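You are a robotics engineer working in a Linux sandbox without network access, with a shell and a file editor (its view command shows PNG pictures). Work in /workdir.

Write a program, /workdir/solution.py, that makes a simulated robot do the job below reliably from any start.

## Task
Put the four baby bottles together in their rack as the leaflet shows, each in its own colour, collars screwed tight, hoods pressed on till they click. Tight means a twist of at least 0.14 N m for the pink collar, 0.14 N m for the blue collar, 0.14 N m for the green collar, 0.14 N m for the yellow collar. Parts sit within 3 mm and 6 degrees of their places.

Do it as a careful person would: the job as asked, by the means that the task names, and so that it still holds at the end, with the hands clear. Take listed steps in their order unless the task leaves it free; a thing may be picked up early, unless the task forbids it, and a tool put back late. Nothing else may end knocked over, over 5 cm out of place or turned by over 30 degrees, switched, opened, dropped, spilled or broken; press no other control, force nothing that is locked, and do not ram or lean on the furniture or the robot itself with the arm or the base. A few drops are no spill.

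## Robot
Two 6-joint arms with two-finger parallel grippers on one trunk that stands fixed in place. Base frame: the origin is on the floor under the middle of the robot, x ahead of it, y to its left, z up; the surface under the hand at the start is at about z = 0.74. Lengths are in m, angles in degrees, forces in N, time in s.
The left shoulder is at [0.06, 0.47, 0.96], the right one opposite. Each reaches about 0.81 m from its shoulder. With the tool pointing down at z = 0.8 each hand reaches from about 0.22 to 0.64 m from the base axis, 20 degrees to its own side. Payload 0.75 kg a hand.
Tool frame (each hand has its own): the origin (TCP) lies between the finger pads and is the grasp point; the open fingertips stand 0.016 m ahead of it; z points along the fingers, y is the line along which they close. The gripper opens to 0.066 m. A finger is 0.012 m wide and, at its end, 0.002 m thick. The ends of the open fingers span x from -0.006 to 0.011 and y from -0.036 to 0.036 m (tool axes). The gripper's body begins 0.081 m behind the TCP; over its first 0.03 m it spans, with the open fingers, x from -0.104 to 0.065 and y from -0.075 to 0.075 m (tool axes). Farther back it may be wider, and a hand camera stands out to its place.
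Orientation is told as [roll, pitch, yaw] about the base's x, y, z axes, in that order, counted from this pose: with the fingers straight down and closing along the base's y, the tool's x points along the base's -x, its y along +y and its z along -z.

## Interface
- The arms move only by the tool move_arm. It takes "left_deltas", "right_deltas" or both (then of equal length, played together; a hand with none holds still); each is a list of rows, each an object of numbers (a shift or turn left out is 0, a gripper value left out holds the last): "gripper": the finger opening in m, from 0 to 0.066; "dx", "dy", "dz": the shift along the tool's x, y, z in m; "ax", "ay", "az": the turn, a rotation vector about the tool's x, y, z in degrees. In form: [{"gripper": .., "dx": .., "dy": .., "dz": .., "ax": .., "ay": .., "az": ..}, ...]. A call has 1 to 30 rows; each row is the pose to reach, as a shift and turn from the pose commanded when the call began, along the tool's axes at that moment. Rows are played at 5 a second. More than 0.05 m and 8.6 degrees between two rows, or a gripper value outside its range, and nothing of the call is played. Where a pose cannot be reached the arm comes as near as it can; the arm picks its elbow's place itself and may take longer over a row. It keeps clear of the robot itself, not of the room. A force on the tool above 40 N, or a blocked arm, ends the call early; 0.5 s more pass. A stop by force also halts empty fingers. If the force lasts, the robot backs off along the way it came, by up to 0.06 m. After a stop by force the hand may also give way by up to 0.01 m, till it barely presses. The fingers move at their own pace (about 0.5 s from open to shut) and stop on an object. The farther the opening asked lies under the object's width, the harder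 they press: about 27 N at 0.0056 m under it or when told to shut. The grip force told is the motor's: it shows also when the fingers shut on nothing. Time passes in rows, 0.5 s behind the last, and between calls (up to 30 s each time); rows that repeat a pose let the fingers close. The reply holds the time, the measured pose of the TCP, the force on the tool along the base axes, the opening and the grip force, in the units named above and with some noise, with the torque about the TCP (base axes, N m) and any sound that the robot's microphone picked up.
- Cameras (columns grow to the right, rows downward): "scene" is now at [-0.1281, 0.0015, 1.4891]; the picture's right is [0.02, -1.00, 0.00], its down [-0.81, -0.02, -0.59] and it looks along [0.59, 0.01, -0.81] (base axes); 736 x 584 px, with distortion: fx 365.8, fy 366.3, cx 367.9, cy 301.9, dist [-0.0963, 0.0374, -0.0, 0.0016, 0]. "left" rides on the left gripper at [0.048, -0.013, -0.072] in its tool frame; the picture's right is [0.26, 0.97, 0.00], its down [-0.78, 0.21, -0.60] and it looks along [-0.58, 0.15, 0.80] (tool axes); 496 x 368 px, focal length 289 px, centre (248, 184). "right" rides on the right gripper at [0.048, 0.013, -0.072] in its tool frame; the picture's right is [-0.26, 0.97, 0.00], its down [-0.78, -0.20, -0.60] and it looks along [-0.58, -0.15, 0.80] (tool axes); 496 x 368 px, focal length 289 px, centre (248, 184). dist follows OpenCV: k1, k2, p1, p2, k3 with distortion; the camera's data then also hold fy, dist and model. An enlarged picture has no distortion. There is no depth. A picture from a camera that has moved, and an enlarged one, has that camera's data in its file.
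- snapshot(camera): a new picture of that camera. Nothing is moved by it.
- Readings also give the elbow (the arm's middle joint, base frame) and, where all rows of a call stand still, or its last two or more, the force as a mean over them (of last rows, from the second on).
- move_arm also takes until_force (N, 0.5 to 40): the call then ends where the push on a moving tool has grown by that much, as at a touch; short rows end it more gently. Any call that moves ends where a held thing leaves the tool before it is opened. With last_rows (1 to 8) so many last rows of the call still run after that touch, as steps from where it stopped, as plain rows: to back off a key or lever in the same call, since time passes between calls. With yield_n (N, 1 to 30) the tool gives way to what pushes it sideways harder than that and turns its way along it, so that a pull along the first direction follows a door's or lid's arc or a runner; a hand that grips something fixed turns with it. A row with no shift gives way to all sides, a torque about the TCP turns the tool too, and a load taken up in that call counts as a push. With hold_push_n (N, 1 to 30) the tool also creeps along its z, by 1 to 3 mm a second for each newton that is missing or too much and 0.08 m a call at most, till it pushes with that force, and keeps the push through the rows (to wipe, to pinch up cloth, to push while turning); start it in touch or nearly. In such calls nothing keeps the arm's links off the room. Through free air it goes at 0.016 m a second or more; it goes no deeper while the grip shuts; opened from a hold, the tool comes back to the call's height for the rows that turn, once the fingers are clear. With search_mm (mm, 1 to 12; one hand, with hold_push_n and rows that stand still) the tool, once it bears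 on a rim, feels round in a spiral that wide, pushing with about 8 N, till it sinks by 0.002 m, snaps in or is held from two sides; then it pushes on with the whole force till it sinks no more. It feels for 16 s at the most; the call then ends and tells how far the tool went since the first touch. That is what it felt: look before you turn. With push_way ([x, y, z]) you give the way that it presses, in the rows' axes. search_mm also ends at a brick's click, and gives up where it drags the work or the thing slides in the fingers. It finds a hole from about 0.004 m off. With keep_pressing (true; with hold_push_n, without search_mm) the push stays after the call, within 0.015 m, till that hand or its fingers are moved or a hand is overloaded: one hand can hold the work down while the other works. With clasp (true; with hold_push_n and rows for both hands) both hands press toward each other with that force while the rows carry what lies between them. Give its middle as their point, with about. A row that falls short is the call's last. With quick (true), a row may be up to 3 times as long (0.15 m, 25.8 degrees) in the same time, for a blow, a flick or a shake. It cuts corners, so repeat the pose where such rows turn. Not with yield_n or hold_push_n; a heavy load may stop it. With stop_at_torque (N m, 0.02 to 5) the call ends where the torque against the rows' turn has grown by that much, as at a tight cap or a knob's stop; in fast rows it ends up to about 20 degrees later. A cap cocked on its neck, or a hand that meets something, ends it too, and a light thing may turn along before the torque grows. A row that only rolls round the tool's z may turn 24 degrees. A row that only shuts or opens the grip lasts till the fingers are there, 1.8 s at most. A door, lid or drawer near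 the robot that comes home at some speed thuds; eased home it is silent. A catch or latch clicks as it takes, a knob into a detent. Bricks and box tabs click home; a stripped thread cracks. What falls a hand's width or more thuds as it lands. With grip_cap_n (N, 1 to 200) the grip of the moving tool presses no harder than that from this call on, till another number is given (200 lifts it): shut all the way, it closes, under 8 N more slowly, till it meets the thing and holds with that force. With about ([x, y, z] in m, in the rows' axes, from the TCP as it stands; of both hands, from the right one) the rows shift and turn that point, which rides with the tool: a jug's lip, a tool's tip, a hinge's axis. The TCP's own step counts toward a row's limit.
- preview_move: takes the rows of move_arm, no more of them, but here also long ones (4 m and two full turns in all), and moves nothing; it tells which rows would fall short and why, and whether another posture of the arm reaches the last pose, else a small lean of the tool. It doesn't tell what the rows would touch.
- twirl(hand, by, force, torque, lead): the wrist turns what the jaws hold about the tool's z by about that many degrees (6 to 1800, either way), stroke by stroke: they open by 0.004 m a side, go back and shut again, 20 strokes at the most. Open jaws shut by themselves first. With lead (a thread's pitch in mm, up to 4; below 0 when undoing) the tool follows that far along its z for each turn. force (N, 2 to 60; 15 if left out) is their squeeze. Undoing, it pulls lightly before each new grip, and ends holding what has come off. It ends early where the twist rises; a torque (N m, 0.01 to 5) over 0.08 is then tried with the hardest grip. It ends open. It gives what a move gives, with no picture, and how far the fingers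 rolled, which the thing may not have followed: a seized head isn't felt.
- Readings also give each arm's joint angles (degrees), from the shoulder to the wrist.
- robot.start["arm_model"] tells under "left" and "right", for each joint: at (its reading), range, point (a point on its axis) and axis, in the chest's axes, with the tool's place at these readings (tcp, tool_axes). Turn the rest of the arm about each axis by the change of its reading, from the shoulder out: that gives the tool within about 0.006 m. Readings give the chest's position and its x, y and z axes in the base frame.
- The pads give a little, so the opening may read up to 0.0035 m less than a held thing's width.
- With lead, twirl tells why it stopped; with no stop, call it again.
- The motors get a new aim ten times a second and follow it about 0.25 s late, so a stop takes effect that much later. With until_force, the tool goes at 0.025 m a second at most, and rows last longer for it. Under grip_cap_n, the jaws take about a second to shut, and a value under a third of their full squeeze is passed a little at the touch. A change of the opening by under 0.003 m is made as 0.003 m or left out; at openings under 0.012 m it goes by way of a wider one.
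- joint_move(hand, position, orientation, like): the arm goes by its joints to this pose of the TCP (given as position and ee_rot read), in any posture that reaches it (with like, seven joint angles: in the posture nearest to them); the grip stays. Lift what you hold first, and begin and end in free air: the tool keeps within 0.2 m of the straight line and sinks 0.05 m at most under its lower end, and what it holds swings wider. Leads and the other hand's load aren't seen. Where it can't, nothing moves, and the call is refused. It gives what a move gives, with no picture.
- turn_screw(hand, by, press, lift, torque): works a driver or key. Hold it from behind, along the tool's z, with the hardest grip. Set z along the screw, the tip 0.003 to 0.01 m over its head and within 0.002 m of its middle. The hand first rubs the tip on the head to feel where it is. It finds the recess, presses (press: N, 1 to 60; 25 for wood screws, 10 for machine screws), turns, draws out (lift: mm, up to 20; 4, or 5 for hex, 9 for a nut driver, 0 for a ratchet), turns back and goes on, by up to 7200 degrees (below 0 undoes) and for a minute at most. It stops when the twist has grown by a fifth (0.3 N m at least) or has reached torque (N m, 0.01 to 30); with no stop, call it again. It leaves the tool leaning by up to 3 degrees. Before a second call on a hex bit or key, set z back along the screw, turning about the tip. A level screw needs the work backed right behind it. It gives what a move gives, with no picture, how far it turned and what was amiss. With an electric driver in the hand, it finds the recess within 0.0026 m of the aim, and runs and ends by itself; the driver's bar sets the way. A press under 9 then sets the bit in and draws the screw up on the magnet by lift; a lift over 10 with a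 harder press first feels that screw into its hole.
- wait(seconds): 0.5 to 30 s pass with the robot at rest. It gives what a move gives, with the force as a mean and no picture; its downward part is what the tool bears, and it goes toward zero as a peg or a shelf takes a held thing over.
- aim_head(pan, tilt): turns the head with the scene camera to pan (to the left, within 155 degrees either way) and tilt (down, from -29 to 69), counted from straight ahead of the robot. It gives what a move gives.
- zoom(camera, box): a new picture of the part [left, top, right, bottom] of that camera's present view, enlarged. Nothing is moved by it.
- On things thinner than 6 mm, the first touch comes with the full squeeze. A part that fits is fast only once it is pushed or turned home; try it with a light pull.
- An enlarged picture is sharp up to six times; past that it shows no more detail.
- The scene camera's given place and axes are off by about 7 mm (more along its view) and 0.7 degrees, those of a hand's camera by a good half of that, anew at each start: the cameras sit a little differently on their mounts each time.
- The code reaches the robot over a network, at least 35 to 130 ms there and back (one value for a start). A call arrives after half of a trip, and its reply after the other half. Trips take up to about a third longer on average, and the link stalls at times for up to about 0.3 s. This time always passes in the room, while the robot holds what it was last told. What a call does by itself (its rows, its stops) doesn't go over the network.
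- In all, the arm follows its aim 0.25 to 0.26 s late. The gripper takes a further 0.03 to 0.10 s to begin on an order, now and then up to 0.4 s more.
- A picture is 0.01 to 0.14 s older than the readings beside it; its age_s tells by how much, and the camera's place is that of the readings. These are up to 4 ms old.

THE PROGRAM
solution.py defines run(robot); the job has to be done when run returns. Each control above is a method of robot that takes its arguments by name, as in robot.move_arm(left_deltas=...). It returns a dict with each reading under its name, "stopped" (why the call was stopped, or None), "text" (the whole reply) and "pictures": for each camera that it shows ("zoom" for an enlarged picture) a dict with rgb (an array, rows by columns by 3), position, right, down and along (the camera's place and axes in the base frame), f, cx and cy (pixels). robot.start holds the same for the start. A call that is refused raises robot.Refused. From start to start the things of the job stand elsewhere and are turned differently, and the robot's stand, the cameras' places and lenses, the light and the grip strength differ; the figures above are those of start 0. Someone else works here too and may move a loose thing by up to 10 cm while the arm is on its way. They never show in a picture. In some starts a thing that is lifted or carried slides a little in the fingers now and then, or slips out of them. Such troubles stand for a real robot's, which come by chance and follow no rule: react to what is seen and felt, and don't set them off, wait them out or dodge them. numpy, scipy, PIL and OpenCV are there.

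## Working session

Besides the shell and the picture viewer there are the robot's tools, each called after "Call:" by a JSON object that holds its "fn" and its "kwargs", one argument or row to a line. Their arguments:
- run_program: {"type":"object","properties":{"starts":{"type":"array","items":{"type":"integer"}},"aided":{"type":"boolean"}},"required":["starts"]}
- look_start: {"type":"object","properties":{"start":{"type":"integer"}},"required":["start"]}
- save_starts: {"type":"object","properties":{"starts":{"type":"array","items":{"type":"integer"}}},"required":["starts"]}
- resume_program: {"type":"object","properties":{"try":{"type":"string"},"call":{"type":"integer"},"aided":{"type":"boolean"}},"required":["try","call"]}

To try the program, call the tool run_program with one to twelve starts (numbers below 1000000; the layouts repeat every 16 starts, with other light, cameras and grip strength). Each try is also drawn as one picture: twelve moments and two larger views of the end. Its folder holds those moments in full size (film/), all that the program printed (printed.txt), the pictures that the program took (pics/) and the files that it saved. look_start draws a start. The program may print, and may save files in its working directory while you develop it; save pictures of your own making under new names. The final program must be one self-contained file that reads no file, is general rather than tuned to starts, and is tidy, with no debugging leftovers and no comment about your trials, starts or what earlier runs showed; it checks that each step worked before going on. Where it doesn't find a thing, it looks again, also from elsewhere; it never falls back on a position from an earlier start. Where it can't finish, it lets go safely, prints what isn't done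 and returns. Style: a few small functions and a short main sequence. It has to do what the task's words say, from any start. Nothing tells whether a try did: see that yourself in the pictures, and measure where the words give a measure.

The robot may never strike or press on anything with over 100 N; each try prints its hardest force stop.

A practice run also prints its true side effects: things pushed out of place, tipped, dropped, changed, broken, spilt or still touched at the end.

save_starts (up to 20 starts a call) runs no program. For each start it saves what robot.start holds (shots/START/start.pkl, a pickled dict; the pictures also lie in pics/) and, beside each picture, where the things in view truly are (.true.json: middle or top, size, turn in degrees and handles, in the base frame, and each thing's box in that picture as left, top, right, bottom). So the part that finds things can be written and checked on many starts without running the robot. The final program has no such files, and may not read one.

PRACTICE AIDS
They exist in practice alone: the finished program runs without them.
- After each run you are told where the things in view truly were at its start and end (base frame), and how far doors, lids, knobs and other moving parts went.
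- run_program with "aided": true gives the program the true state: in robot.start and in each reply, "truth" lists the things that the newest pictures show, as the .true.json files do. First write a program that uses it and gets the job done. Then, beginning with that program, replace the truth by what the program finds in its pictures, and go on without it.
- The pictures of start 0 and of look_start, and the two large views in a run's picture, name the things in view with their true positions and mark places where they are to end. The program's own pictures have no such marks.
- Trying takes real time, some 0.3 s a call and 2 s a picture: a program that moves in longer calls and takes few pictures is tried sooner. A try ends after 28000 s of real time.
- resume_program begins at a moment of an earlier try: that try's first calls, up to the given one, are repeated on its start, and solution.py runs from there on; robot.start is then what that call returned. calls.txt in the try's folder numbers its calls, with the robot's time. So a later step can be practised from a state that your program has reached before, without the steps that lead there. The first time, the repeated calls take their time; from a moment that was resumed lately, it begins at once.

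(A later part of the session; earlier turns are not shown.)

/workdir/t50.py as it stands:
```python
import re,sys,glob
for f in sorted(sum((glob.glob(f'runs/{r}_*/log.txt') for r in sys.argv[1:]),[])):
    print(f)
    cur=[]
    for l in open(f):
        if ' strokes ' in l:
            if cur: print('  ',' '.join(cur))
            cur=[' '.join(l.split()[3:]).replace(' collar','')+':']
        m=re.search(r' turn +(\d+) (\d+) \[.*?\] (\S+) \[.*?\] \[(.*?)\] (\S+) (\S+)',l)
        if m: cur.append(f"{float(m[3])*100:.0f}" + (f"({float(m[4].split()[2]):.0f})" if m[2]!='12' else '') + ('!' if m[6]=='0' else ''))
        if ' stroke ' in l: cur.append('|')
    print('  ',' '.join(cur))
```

Call:
{"fn": "run_program", "kwargs": {
  "starts": [145,40,36,19,161,57,53,45]
}}

```text
start 145: the program ran to its end; ended at 1538 s after 1133 calls; force stops 3, the hardest at 42 N; side effects: none; picture: runs/027_start145/film.png
truly, at the start (base frame, m): bottle rack middle [0.549, -0.005, 0.754], turned -88.0 degrees; pink feeding bottle middle [0.613, 0.166, 0.793], turned -121.0 degrees; vent tube middle [0.544, -0.376, 0.772], turned 6.0 degrees; teat middle [0.407, -0.323, 0.765], turned -90.0 degrees; blue feeding bottle middle [0.646, 0.417, 0.789], turned -76.0 degrees; vent tube middle [0.692, -0.234, 0.752], turned -142.0 degrees; teat middle [0.479, -0.24, 0.765], turned -90.0 degrees; green feeding bottle middle [0.577, 0.411, 0.789], turned 6.0 degrees; vent tube middle [0.623, -0.323, 0.782], turned -90.0 degrees; teat middle [0.492, -0.473, 0.761], turned 49.0 degrees; yellow feeding bottle middle [0.621, 0.259, 0.793], turned 14.0 degrees; vent tube middle [0.684, -0.299, 0.768], turned -103.0 degrees; teat middle [0.633, -0.478, 0.761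], turned 3.0 degrees; pink collar middle [0.407, -0.406, 0.753], turned -90.0 degrees; pink hood middle [0.474, 0.415, 0.765], turned -12.0 degrees; blue collar middle [0.551, -0.24, 0.753], turned -90.0 degrees
truly, at the end (base frame, m): bottle rack middle [0.403, 0.001, 0.754], turned -90.0 degrees; pink feeding bottle middle [0.448, 0.045, 0.798], turned -43.0 degrees; blue feeding bottle middle [0.448, -0.045, 0.798], turned 20.0 degrees; green feeding bottle middle [0.359, 0.046, 0.798], turned -119.0 degrees; yellow feeding bottle middle [0.359, -0.044, 0.798], turned -126.0 degrees; pink collar middle [0.448, 0.045, 0.845], turned -131.0 degrees; pink hood middle [0.448, 0.045, 0.874], turned -58.0 degrees; blue collar middle [0.448, -0.045, 0.845], turned -116.0 degrees; blue hood middle [0.448, -0.045, 0.874], turned -121.0 degrees; green collar middle [0.359, 0.046, 0.845], turned 59.0 degrees; green hood middle [0.359, 0.046, 0.874], turned -90.0 degrees; yellow collar middle [0.359, -0.044, 0.845], turned 51.0 degrees; yellow hood middle [0.359, -0.044, 0.874], turned -121.0 degrees; teat tray middle [0.514, -0.323, 0.765], turned -90.0 degrees

start 40: the program ran to its end; ended at 1442 s after 1049 calls; force stops 0; side effects: none; picture: runs/027_start40/film.png
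truly, at the start (base frame, m): bottle rack middle [0.497, 0.114, 0.754], turned -98.0 degrees; pink feeding bottle middle [0.56, 0.272, 0.793], turned -120.0 degrees; vent tube middle [0.466, -0.375, 0.768], turned 154.0 degrees; teat middle [0.342, -0.243, 0.765], turned 107.0 degrees; blue feeding bottle middle [0.465, 0.442, 0.793], turned -95.0 degrees; vent tube middle [0.588, -0.16, 0.756], turned -61.0 degrees; teat middle [0.431, -0.137, 0.765], turned -89.0 degrees; green feeding bottle middle [0.56, 0.442, 0.793], turned -70.0 degrees; vent tube middle [0.574, -0.249, 0.756], turned 131.0 degrees; teat middle [0.435, -0.303, 0.765], turned -89.0 degrees; yellow feeding bottle middle [0.56, 0.357, 0.793], turned -45.0 degrees; vent tube middle [0.505, -0.218, 0.782], turned -89.0 degrees; teat middle [0.565, -0.388, 0.761], turned 10.0 degrees; pink collar middle [0.371, -0.387, 0.749], turned 122.0 degrees; pink hood middle [0.37, 0.442, 0.769], turned -90.0 degrees; blue collar middle [0.503, -0.135, 0.753], turned -89.0 degrees
truly, at the end (base frame, m): bottle rack middle [0.357, 0.014, 0.754], turned -88.0 degrees; pink feeding bottle middle [0.401, 0.06, 0.798], turned 173.0 degrees; blue feeding bottle middle [0.404, -0.029, 0.798], turned 27.0 degrees; green feeding bottle middle [0.311, 0.057, 0.798], turned -150.0 degrees; yellow feeding bottle middle [0.314, -0.032, 0.798], turned -165.0 degrees; pink collar middle [0.401, 0.06, 0.845], turned -84.0 degrees; pink hood middle [0.401, 0.06, 0.874], turned -134.0 degrees; blue collar middle [0.404, -0.029, 0.845], turned -80.0 degrees; blue hood middle [0.404, -0.029, 0.874], turned -141.0 degrees; green collar middle [0.311, 0.057, 0.845], turned 102.0 degrees; green hood middle [0.311, 0.057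, 0.874], turned -120.0 degrees; yellow collar middle [0.314, -0.032, 0.845], turned 64.0 degrees; yellow hood middle [0.314, -0.032, 0.874], turned 46.0 degrees; bottle tray middle [0.465, 0.357, 0.745], turned -90.0 degrees

start 36: the program ran to its end; ended at 1343 s after 990 calls; force stops 0; side effects: none; picture: runs/027_start36/film.png
truly, at the start (base frame, m): bottle rack middle [0.441, 0.097, 0.754], turned -87.0 degrees; pink feeding bottle middle [0.56, 0.272, 0.793], turned -120.0 degrees; vent tube middle [0.544, -0.352, 0.755], turned 173.0 degrees; teat middle [0.357, -0.223, 0.765], turned -90.0 degrees; blue feeding bottle middle [0.464, 0.396, 0.793], turned -75.0 degrees; vent tube middle [0.573, -0.14, 0.782], turned -90.0 degrees; teat middle [0.429, -0.14, 0.765], turned -90.0 degrees; green feeding bottle middle [0.56, 0.442, 0.793], turned -70.0 degrees; vent tube middle [0.591, -0.254, 0.772], turned 150.0 degrees; teat middle [0.44, -0.382, 0.761], turned 55.0 degrees; yellow feeding bottle middle [0.56, 0.357, 0.793], turned -45.0 degrees; vent tube middle [0.501, -0.223, 0.782], turned -90.0 degrees; teat middle [0.501, -0.306, 0.765], turned -90.0 degrees; pink collar middle [0.348, -0.324, 0.753], turned 171.0 degrees; pink hood middle [0.37, 0.442, 0.769], turned -90.0 degrees; blue collar middle [0.501, -0.14, 0.753], turned -90.0 degrees
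truly, at the end (base frame, m): bottle rack middle [0.354, 0.011, 0.754], turned -88.0 degrees; pink feeding bottle middle [0.398, 0.056, 0.798], turned 147.0 degrees; blue feeding bottle middle [0.4, -0.032, 0.798], turned 71.0 degrees; green feeding bottle middle [0.308, 0.054, 0.798], turned -163.0 degrees; yellow feeding bottle middle [0.309, -0.036, 0.798], turned 78.0 degrees; pink collar middle [0.398, 0.056, 0.845], turned -4.0 degrees; pink hood middle [0.398, 0.056, 0.874], turned -135.0 degrees; blue collar middle [0.4, -0.032, 0.845], turned -82.0 degrees; blue hood middle [0.4, -0.032, 0.874], turned -120.0 degrees; green collar middle [0.308, 0.054, 0.845], turned 27.0 degrees; green hood middle [0.308, 0.054, 0.874], turned -88.0 degrees; yellow collar middle [0.309, -0.036, 0.845], turned -57.0 degrees; yellow hood middle [0.309, -0.036, 0.874], turned -149.0 degrees; bottle tray middle [0.465, 0.357, 0.745], turned -90.0 degrees

start 19: the program ran to its end; ended at 1359 s after 968 calls; force stops 0; side effects: none; picture: runs/027_start19/film.png
truly, at the start (base frame, m): bottle rack middle [0.479, 0.006, 0.754], turned -84.0 degrees; pink feeding bottle middle [0.564, 0.169, 0.793], turned -120.0 degrees; vent tube middle [0.506, -0.402, 0.772], turned -162.0 degrees; teat middle [0.357, -0.323, 0.765], turned -90.0 degrees; blue feeding bottle middle [0.479, 0.355, 0.793], turned -123.0 degrees; vent tube middle [0.573, -0.24, 0.782], turned -90.0 degrees; teat middle [0.429, -0.24, 0.765], turned -90.0 degrees; green feeding bottle middle [0.565, 0.339, 0.793], turned -70.0 degrees; vent tube middle [0.626, -0.302, 0.768], turned -76.0 degrees; teat middle [0.363, -0.481, 0.761], turned -107.0 degrees; yellow feeding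 bottle middle [0.564, 0.254, 0.793], turned -45.0 degrees; vent tube middle [0.501, -0.323, 0.782], turned -90.0 degrees; teat middle [0.485, -0.485, 0.761], turned 135.0 degrees; pink collar middle [0.413, -0.395, 0.753], turned -11.0 degrees; pink hood middle [0.375, 0.34, 0.769], turned -90.0 degrees; blue collar middle [0.501, -0.24, 0.753], turned -90.0 degrees
truly, at the end (base frame, m): bottle rack middle [0.354, -0.005, 0.754], turned -91.0 degrees; pink feeding bottle middle [0.4, 0.038, 0.798], turned 138.0 degrees; blue feeding bottle middle [0.397, -0.051, 0.798], turned 11.0 degrees; green feeding bottle middle [0.31, 0.042, 0.798], turned 45.0 degrees; yellow feeding bottle middle [0.307, -0.05, 0.798], turned 59.0 degrees; pink collar middle [0.4, 0.038, 0.845], turned -174.0 degrees; pink hood middle [0.4, 0.038, 0.874], turned -120.0 degrees; blue collar middle [0.397, -0.051, 0.845], turned -84.0 degrees; blue hood middle [0.397, -0.051, 0.874], turned -119.0 degrees; green collar middle [0.31, 0.042, 0.845], turned -59.0 degrees; green hood middle [0.31, 0.042, 0.874], turned -90.0 degrees; yellow collar middle [0.307, -0.05, 0.845], turned -107.0 degrees; yellow hood middle [0.307, -0.05, 0.874], turned 67.0 degrees; teat tray middle [0.465, -0.323, 0.765], turned -90.0 degrees

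start 161: the program ran to its end; ended at 1449 s after 1041 calls; force stops 1, the hardest at 40 N; side effects: none; picture: runs/027_start161/film.png
truly, at the start (base frame, m): bottle rack middle [0.549, -0.005, 0.754], turned -88.0 degrees; pink feeding bottle middle [0.613, 0.166, 0.793], turned -121.0 degrees; vent tube middle [0.544, -0.376, 0.772], turned 6.0 degrees; teat middle [0.407, -0.323, 0.765], turned -90.0 degrees; blue feeding bottle middle [0.646, 0.417, 0.789], turned -76.0 degrees; vent tube middle [0.692, -0.234, 0.752], turned -142.0 degrees; teat middle [0.479, -0.24, 0.765], turned -90.0 degrees; green feeding bottle middle [0.577, 0.411, 0.789], turned 6.0 degrees; vent tube middle [0.623, -0.323, 0.782], turned -90.0 degrees; teat middle [0.492, -0.473, 0.761], turned 49.0 degrees; yellow feeding bottle middle [0.621, 0.259, 0.793], turned 14.0 degrees; vent tube middle [0.684, -0.299, 0.768], turned -103.0 degrees; teat middle [0.633, -0.478, 0.761], turned 3.0 degrees; pink collar middle [0.407, -0.406, 0.753], turned -90.0 degrees; pink hood middle [0.474, 0.415, 0.765], turned -12.0 degrees; blue collar middle [0.551, -0.24, 0.753], turned -90.0 degrees
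truly, at the end (base frame, m): bottle rack middle [0.408, 0.001, 0.754], turned -90.0 degrees; pink feeding bottle middle [0.453, 0.046, 0.798], turned 160.0 degrees; blue feeding bottle middle [0.453, -0.043, 0.798], turned 156.0 degrees; green feeding bottle middle [0.362, 0.045, 0.798], turned -70.0 degrees; yellow feeding bottle middle [0.363, -0.044, 0.798], turned -114.0 degrees; pink collar middle [0.453, 0.046, 0.845], turned 157.0 degrees; pink hood middle [0.453, 0.046, 0.874], turned -60.0 degrees; blue collar middle [0.453, -0.043, 0.845], turned 23.0 degrees; blue hood middle [0.453, -0.043, 0.874], turned -120.0 degrees; green collar middle [0.362, 0.045, 0.845], turned 101.0 degrees; green hood middle [0.362, 0.045, 0.874], turned -90.0 degrees; yellow collar middle [0.363, -0.044, 0.845], turned 70.0 degrees; yellow hood middle [0.363, -0.044, 0.874], turned -124.0 degrees; teat tray middle [0.516, -0.325, 0.765], turned -90.0 degrees

start 57: the program ran to its end; ended at 1449 s after 1047 calls; force stops 0; side effects: none; picture: runs/027_start57/film.png
truly, at the start (base frame, m): bottle rack middle [0.443, -0.042, 0.754], turned -101.0 degrees; pink feeding bottle middle [0.56, 0.122, 0.793], turned -120.0 degrees; vent tube middle [0.497, -0.432, 0.772], turned 87.0 degrees; teat middle [0.357, -0.373, 0.765], turned -90.0 degrees; blue feeding bottle middle [0.452, 0.308, 0.793], turned 141.0 degrees; vent tube middle [0.573, -0.29, 0.782], turned -90.0 degrees; teat middle [0.429, -0.29, 0.765], turned -90.0 degrees; green feeding bottle middle [0.584, 0.307, 0.793], turned -116.0 degrees; teat middle [0.585, -0.524, 0.761], turned -106.0 degrees; yellow feeding bottle middle [0.445, 0.212, 0.793], turned 6.0 degrees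; vent tube middle [0.501, -0.373, 0.782], turned -90.0 degrees; teat middle [0.449, -0.535, 0.761], turned -140.0 degrees; pink collar middle [0.357, -0.456, 0.753], turned -90.0 degrees; pink hood middle [0.349, 0.303, 0.769], turned 179.0 degrees; blue collar middle [0.501, -0.29, 0.753], turned -90.0 degrees; blue hood middle [0.465, 0.122, 0.769], turned -90.0 degrees
truly, at the end (base frame, m): bottle rack middle [0.354, -0.035, 0.754], turned -91.0 degrees; pink feeding bottle middle [0.399, 0.009, 0.798], turned 128.0 degrees; blue feeding bottle middle [0.398, -0.081, 0.798], turned 77.0 degrees; green feeding bottle middle [0.31, 0.01, 0.798], turned 120.0 degrees; yellow feeding bottle middle [0.308, -0.079, 0.798], turned -50.0 degrees; pink collar middle [0.399, 0.009, 0.845], turned 112.0 degrees; pink hood middle [0.399, 0.009, 0.874], turned 148.0 degrees; blue collar middle [0.398, -0.081, 0.845], turned 75.0 degrees; blue hood middle [0.398, -0.081, 0.874], turned -103.0 degrees; green collar middle [0.31, 0.01, 0.845], turned 63.0 degrees; green hood middle [0.31, 0.01, 0.874], turned -90.0 degrees; yellow collar middle [0.308, -0.079, 0.845], turned 114.0 degrees; yellow hood middle [0.308, -0.079, 0.874], turned 164.0 degrees; teat tray middle [0.465, -0.373, 0.765], turned -90.0 degrees

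start 53: the program ran to its end; ended at 1433 s after 1018 calls; force stops 0; side effects: none; picture: runs/027_start53/film.png
truly, at the start (base frame, m): bottle rack middle [0.563, 0.028, 0.754], turned -91.0 degrees; pink feeding bottle middle [0.66, 0.222, 0.793], turned -120.0 degrees; vent tube middle [0.668, -0.352, 0.782], turned -93.0 degrees; teat middle [0.448, -0.242, 0.765], turned -50.0 degrees; blue feeding bottle middle [0.549, 0.349, 0.793], turned 170.0 degrees; vent tube middle [0.709, -0.224, 0.757], turned 132.0 degrees; teat middle [0.533, -0.179, 0.765], turned -93.0 degrees; green feeding bottle middle [0.686, 0.394, 0.793], turned 92.0 degrees; vent tube middle [0.71, -0.283, 0.756], turned -91.0 degrees; teat middle [0.524, -0.344, 0.765], turned -93.0 degrees; yellow feeding bottle middle [0.66, 0.307, 0.793], turned -45.0 degrees; vent tube middle [0.62, -0.3, 0.756], turned -91.0 degrees; teat middle [0.653, -0.432, 0.761], turned -48.0 degrees; pink collar middle [0.452, -0.34, 0.753], turned -93.0 degrees; pink hood middle [0.473, 0.406, 0.769], turned -104.0 degrees; blue collar middle [0.605, -0.183, 0.753], turned -93.0 degrees
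truly, at the end (base frame, m): bottle rack middle [0.458, 0.004, 0.754], turned -88.0 degrees; blue feeding bottle middle [0.505, -0.039, 0.798], turned 102.0 degrees; green feeding bottle middle [0.411, 0.046, 0.798], turned 20.0 degrees; yellow feeding bottle middle [0.415, -0.044, 0.798], turned 94.0 degrees; pink collar middle [0.5, 0.05, 0.845], turned 121.0 degrees; pink hood middle [0.5, 0.05, 0.874], turned -134.0 degrees; blue collar middle [0.505, -0.039, 0.845], turned 50.0 degrees; blue hood middle [0.505, -0.039, 0.874], turned -135.0 degrees; green collar middle [0.411, 0.046, 0.845], turned 96.0 degrees; green hood middle [0.411, 0.046, 0.874], turned -90.0 degrees; yellow collar middle [0.415, -0.044, 0.845], turned -90.0 degrees; yellow hood middle [0.415, -0.044, 0.874], turned -134.0 degrees

start 45: the program ran to its end; ended at 1270 s after 915 calls; force stops 0; side effects: none; picture: runs/027_start45/film.png
truly, at the start (base frame, m): bottle rack middle [0.399, 0.092, 0.754], turned -108.0 degrees; pink feeding bottle middle [0.51, 0.272, 0.793], turned -120.0 degrees; vent tube middle [0.489, -0.37, 0.768], turned -123.0 degrees; teat middle [0.287, -0.202, 0.765], turned -13.0 degrees; blue feeding bottle middle [0.344, 0.433, 0.793], turned 171.0 degrees; vent tube middle [0.523, -0.14, 0.782], turned -90.0 degrees; teat middle [0.379, -0.14, 0.765], turned -90.0 degrees; green feeding bottle middle [0.479, 0.449, 0.793], turned -10.0 degrees; vent tube middle [0.523, -0.223, 0.782], turned -90.0 degrees; teat middle [0.379, -0.306, 0.765], turned -90.0 degrees; yellow feeding bottle middle [0.51, 0.357, 0.793], turned -45.0 degrees; vent tube middle [0.451, -0.223, 0.782], turned -90.0 degrees; teat middle [0.416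, -0.398, 0.761], turned 91.0 degrees; pink collar middle [0.307, -0.306, 0.753], turned -90.0 degrees; pink hood middle [0.363, 0.517, 0.765], turned 91.0 degrees; blue collar middle [0.451, -0.14, 0.753], turned -90.0 degrees
truly, at the end (base frame, m): bottle rack middle [0.364, 0.016, 0.754], turned -90.0 degrees; pink feeding bottle middle [0.41, 0.06, 0.798], turned -145.0 degrees; blue feeding bottle middle [0.408, -0.03, 0.798], turned -70.0 degrees; green feeding bottle middle [0.319, 0.06, 0.798], turned -131.0 degrees; yellow feeding bottle middle [0.318, -0.03, 0.798], turned 81.0 degrees; pink collar middle [0.41, 0.06, 0.845], turned 126.0 degrees; pink hood middle [0.41, 0.06, 0.874], turned 30.0 degrees; blue collar middle [0.408, -0.03, 0.845], turned -82.0 degrees; blue hood middle [0.408, -0.03, 0.874], turned -120.0 degrees; green collar middle [0.319, 0.06, 0.845], turned 61.0 degrees; green hood middle [0.319, 0.06, 0.874], turned -119.0 degrees; yellow collar middle [0.318, -0.03, 0.845], turned -89.0 degrees; yellow hood middle [0.318, -0.03, 0.874], turned -141.0 degrees; bottle tray middle [0.415, 0.357, 0.745], turned -90.0 degrees
```

```bash
cd /workdir; cp solution.py solution_027.py; rm -rf src_027; cp -r src src_027; grep -n "Trouble\|not done\|Traceback\|  !\|out of reach\|swung" runs/027_*/log.txt | grep -v snap | cut -c6-150 | sed 's/move_arm \[\] stopped in//'; python3 t50.py 027
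```

```text
027_start145/log.txt:306:   !  row 6 (right hand): the force on the tool passed its limit at 42 N (the readings are from af
027_start145/log.txt:362:   !  row 7 (right hand): the force on the tool passed its limit at 40 N (the readings are from af
027_start145/log.txt:480:   !  row 8 (left hand): the force on the tool passed its limit at 40 N (the readings are from aft
027_start161/log.txt:85:   !  row 5 (left hand): the held thing left the tool; the commanded pose is now the measured one
027_start161/log.txt:87:Trouble: the pink bottle slipped out.
027_start161/log.txt:96:Trouble: the pink bottle is no longer there.
027_start161/log.txt:478:   !  row 6 (left hand): the force on the tool passed its limit at 40 N (the readings are from aft
027_start19/log.txt:297:   !  row 7 (right hand): the torque grew by the amount asked; the commanded pose is now the measur
027_start36/log.txt:182:Trouble: the teat is no longer there.
027_start36/log.txt:430:   !  row 1 (left hand): the held thing left the tool; the commanded pose is now the measured one
027_start40/log.txt:95:Trouble: the pink bottle is not where it was.
027_start40/log.txt:178:Trouble: the rack is not where it was.
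027_start40/log.txt:257:Trouble: the teat does not sit on the pink stack.
027_start40/log.txt:560:Trouble: the hood does not sit on the blue stack.
027_start53/log.txt:355:   !  row 9 (right hand): the torque grew by the amount asked; the commanded pose is now the measur
027_start57/log.txt:40:Trouble: the blue ring is no longer there.
027_start57/log.txt:395:   !  row 3 (left hand): the held thing left the tool; the commanded pose is now the measured one
027_start57/log.txt:397:Trouble: the green collar sits cocked.
runs/027_start145/log.txt
   yellow right 0 240: 3 2 8 6 2 0 | 7 5 2 4 7 4 | 10(29) 25(28) 25(30) -1(2)! |
   blue right 5 180: 7 4 5 5 6 | 2 -3 2 3 7 | -3(-2)! | 8(17) 4(16) 7(21) 24(21) 22(20) | 16(20) 22(20) 23(24) 21(24) 29(24) |
   green left 0 240: 7 7 6 3 6 4 | 6 9 2 4 5 6 | 3(26) 25(26) 26(27) |
   pink left 0 240: 2 6 4 9 5 3 | 4 4 6 8 7 5 | -4(0)! | 21(20) 15(23) 25(28) 15(11) 21(16) 19(16) | 26(25) |
runs/027_start161/log.txt
   yellow right 0 240: 4 6 4 -1 5 3 | 1 3 9 2 4 7 | 6(28) 25(28) 30(32) |
   blue right 5 160: 4 3 7 0 | 4 2 1 -0 | 4 4 2 6 | 4(21) 14(22) 29(25) |
   green left 0 240: 4 6 6 8 2 2 | 7 2 2 7 3 4 | 4(25) 31(25) |
   pink left 5 180: 7 3 2 6 4 | 4 0 6 7 3 | -2(0)! | 13(18) 6(18) 3(21) 20(21) 25(22) |
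runs/027_start19/log.txt
   yellow right 0 240: 4 1 5 5 3 3 | 3 0 3 5 -2 2 | 4(28) 16(29) 22(28) 21(21) 17(22) 16(20) | -2(2)! |
   blue right 0 240: 3 5 1 3 5 5 | -2 8 2 3 -1 3 | 7(27) 16(27) 26(27) 22(21) 22(20) 18(18) |
   pink left 0 240: 4 1 6 7 3 2 | 3 5 6 5 6 7 | 4(26) 24(25) 33(28) |
   green left 0 240: 3 0 3 2 4 7 | 4 5 3 1 2 3 | 6(25) 20(25) 25(26) 19(14) 21(20) 16(12) |
runs/027_start36/log.txt
   yellow right 0 240: 7 2 2 2 5 -1 | 4 4 1 8 5 2 | 0(26) 23(26) 24(27) 21(18) 17(17) 18(19) |
   blue right 0 240: 4 4 5 2 2 4 | 3 8 5 7 0 1 | 1(28) 23(27) 26(26) 25(20) 21(19) 15(21) |
   green left 0 240: 6 6 5 -0 -0 1 | 6 3 3 6 -1 5 | 11(25) 27(26) |
   pink left 0 240: 3 5 5 6 4 8 | 6 7 4 6 6 5 | 3(26) 19(27) 27(28) |
runs/027_start40/log.txt
   yellow right 0 240: 6 -1 5 1 8 5 | 3 1 2 1 6 5 | 12(25) 25(26) 29(26) |
   blue right 0 240: 8 4 5 1 0 6 | 4 6 9 6 5 2 | 4(25) 24(26) 22(28) 20(22) 18(18) 22(19) |
   pink left 0 240: 2 4 8 4 2 5 | 6 5 4 4 7 8 | 5(30) 29(27) |
   green left 0 240: 4 8 2 6 6 2 | 1 5 4 7 4 5 | 2(28) 28(27) |
runs/027_start45/log.txt
   yellow right 0 240: 7 6 9 1 4 2 | 6 4 2 3 5 1 | 5(27) 21(27) 22(26) 20(20) 18(21) 19(21) |
   blue right 0 240: 3 7 6 7 6 4 | 6 4 4 2 6 1 | 2(27) 22(26) 24(29) 23(21) 22(23) 23(23) |
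   green left 0 240: 8 4 3 7 5 1 | 9 6 5 2 5 5 | 12(25) 24(25) 34(26) |
   pink left 0 240: 7 2 5 8 5 4 | 5 7 3 4 2 0 | 13(28) 33(24) |
runs/027_start53/log.txt
   yellow right 0 240: 5 8 7 3 6 10 | 5 8 4 3 6 10 | 4(24) 24(27) 24(25) 24(17) 24(19) 22(20) |
   blue right 20 100: 10 9 9 | 2 6 10 | 4 3 8 | 2 7 10 | 6(22) 12(26) 12(27) | 18(24) -7(6)! |
   green left 0 240: 4 6 3 6 7 5 | 5 8 6 12 0 8 | 8(27) 28(27) |
   pink left 15 80: 4 5 | 5 9 | 5 8 | 4 8 | 3 6 | 6 5 | 10(21) 31(26) |
runs/027_start57/log.txt
   yellow right 0 240: 10 7 7 7 5 5 | 11 3 3 8 6 11 | 15(27) 28(25) |
   blue right 0 240: 8 8 3 5 4 6 | 7 8 3 4 7 8 | 6(26) 31(26) |
   green left 0 240:
   green left 0 240: 3 7 6 1 1 2 | 5 5 4 4 5 5 | 6(28) 23(30) 26(28) |
   pink left 0 240: 3 4 5 0 1 3 | 7 4 5 2 3 4 | 2(25) 23(26) 26(38) |
```

```bash
cd /workdir && ls && cat build.sh && wc -l src/*
```

```text
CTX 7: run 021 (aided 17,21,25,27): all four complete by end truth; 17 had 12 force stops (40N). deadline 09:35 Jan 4
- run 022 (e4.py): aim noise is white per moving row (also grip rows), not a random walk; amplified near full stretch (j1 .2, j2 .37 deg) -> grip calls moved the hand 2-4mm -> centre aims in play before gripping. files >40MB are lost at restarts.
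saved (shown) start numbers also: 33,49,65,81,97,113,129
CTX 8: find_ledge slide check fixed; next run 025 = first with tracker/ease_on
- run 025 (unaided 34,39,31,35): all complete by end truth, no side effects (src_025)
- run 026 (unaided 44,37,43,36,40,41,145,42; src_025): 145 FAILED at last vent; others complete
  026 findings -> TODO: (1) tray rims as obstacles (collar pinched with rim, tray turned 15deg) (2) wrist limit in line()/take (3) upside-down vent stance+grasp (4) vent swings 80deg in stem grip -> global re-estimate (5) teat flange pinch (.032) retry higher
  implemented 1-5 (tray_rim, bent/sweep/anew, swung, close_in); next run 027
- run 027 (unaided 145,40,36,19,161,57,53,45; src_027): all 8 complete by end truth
__pycache__
base.py
build.sh
calib.pkl
camfit.pkl
camfit2.pkl
dbg.py
dev.py
e.py
e1.py
e2.py
e3.py
e4.py
ed.py
errs.pkl
exp.py
exp_common.py
kin.py
layouts.pkl
lint.py
mont.py
o1.txt
o2.txt
pics
plot.py
runs
shots
show.py
show_truth.py
solution.py
solution_021.py
solution_024.py
solution_025.py
solution_027.py
src
src_019
src_020
src_021
src_024
src_025
src_027
start0
surveys.pkl
t1.py
t10.py
t11.py
t12.py
t13.py
t14.py
t15.py
t16.py
t17.py
t18.py
t19.py
t2.py
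t20.py
t21.py
t22.py
t23.py
t24.py
t25.py
t26.py
t27.py
t28.py
t29.py
t3.py
t30.py
t31.py
t32.py
t33.py
t34.py
t35.py
t36.py
t37.py
t38.py
t39.py
t4.py
t40.py
t41.py
t42.py
t43.py
t44.py
t45.py
t5.py
t50.py
t51.py
t52.py
t53.py
t54.py
t55.py
t6.py
t7.py
t8.out
t8.py
t8b.out
t8b.py
t8c.py
t9.py
v
vis0.py
vis1.py
#!/bin/bash
# build.sh "dict(...)" : src + debug tail with OPT (until=kind, moves=n, resume=(run,call)); build.sh : final (note lines stripped)
if [ -z "$1" ]; then cat src/*.py | grep -v '^ *note(' > solution.py; else (cat src/*.py dbg.py; echo "OPT = $1") > solution.py; fi; python3 -m py_compile solution.py
  139 src/a_geom.py
   14 src/b_shapes.py
  258 src/c_vision.py
  255 src/d_arm.py
  129 src/e_survey.py
  112 src/f_plan.py
  224 src/g_bench.py
  417 src/h_handle.py
  194 src/i_work.py
   96 src/z_main.py
 1838 total
```

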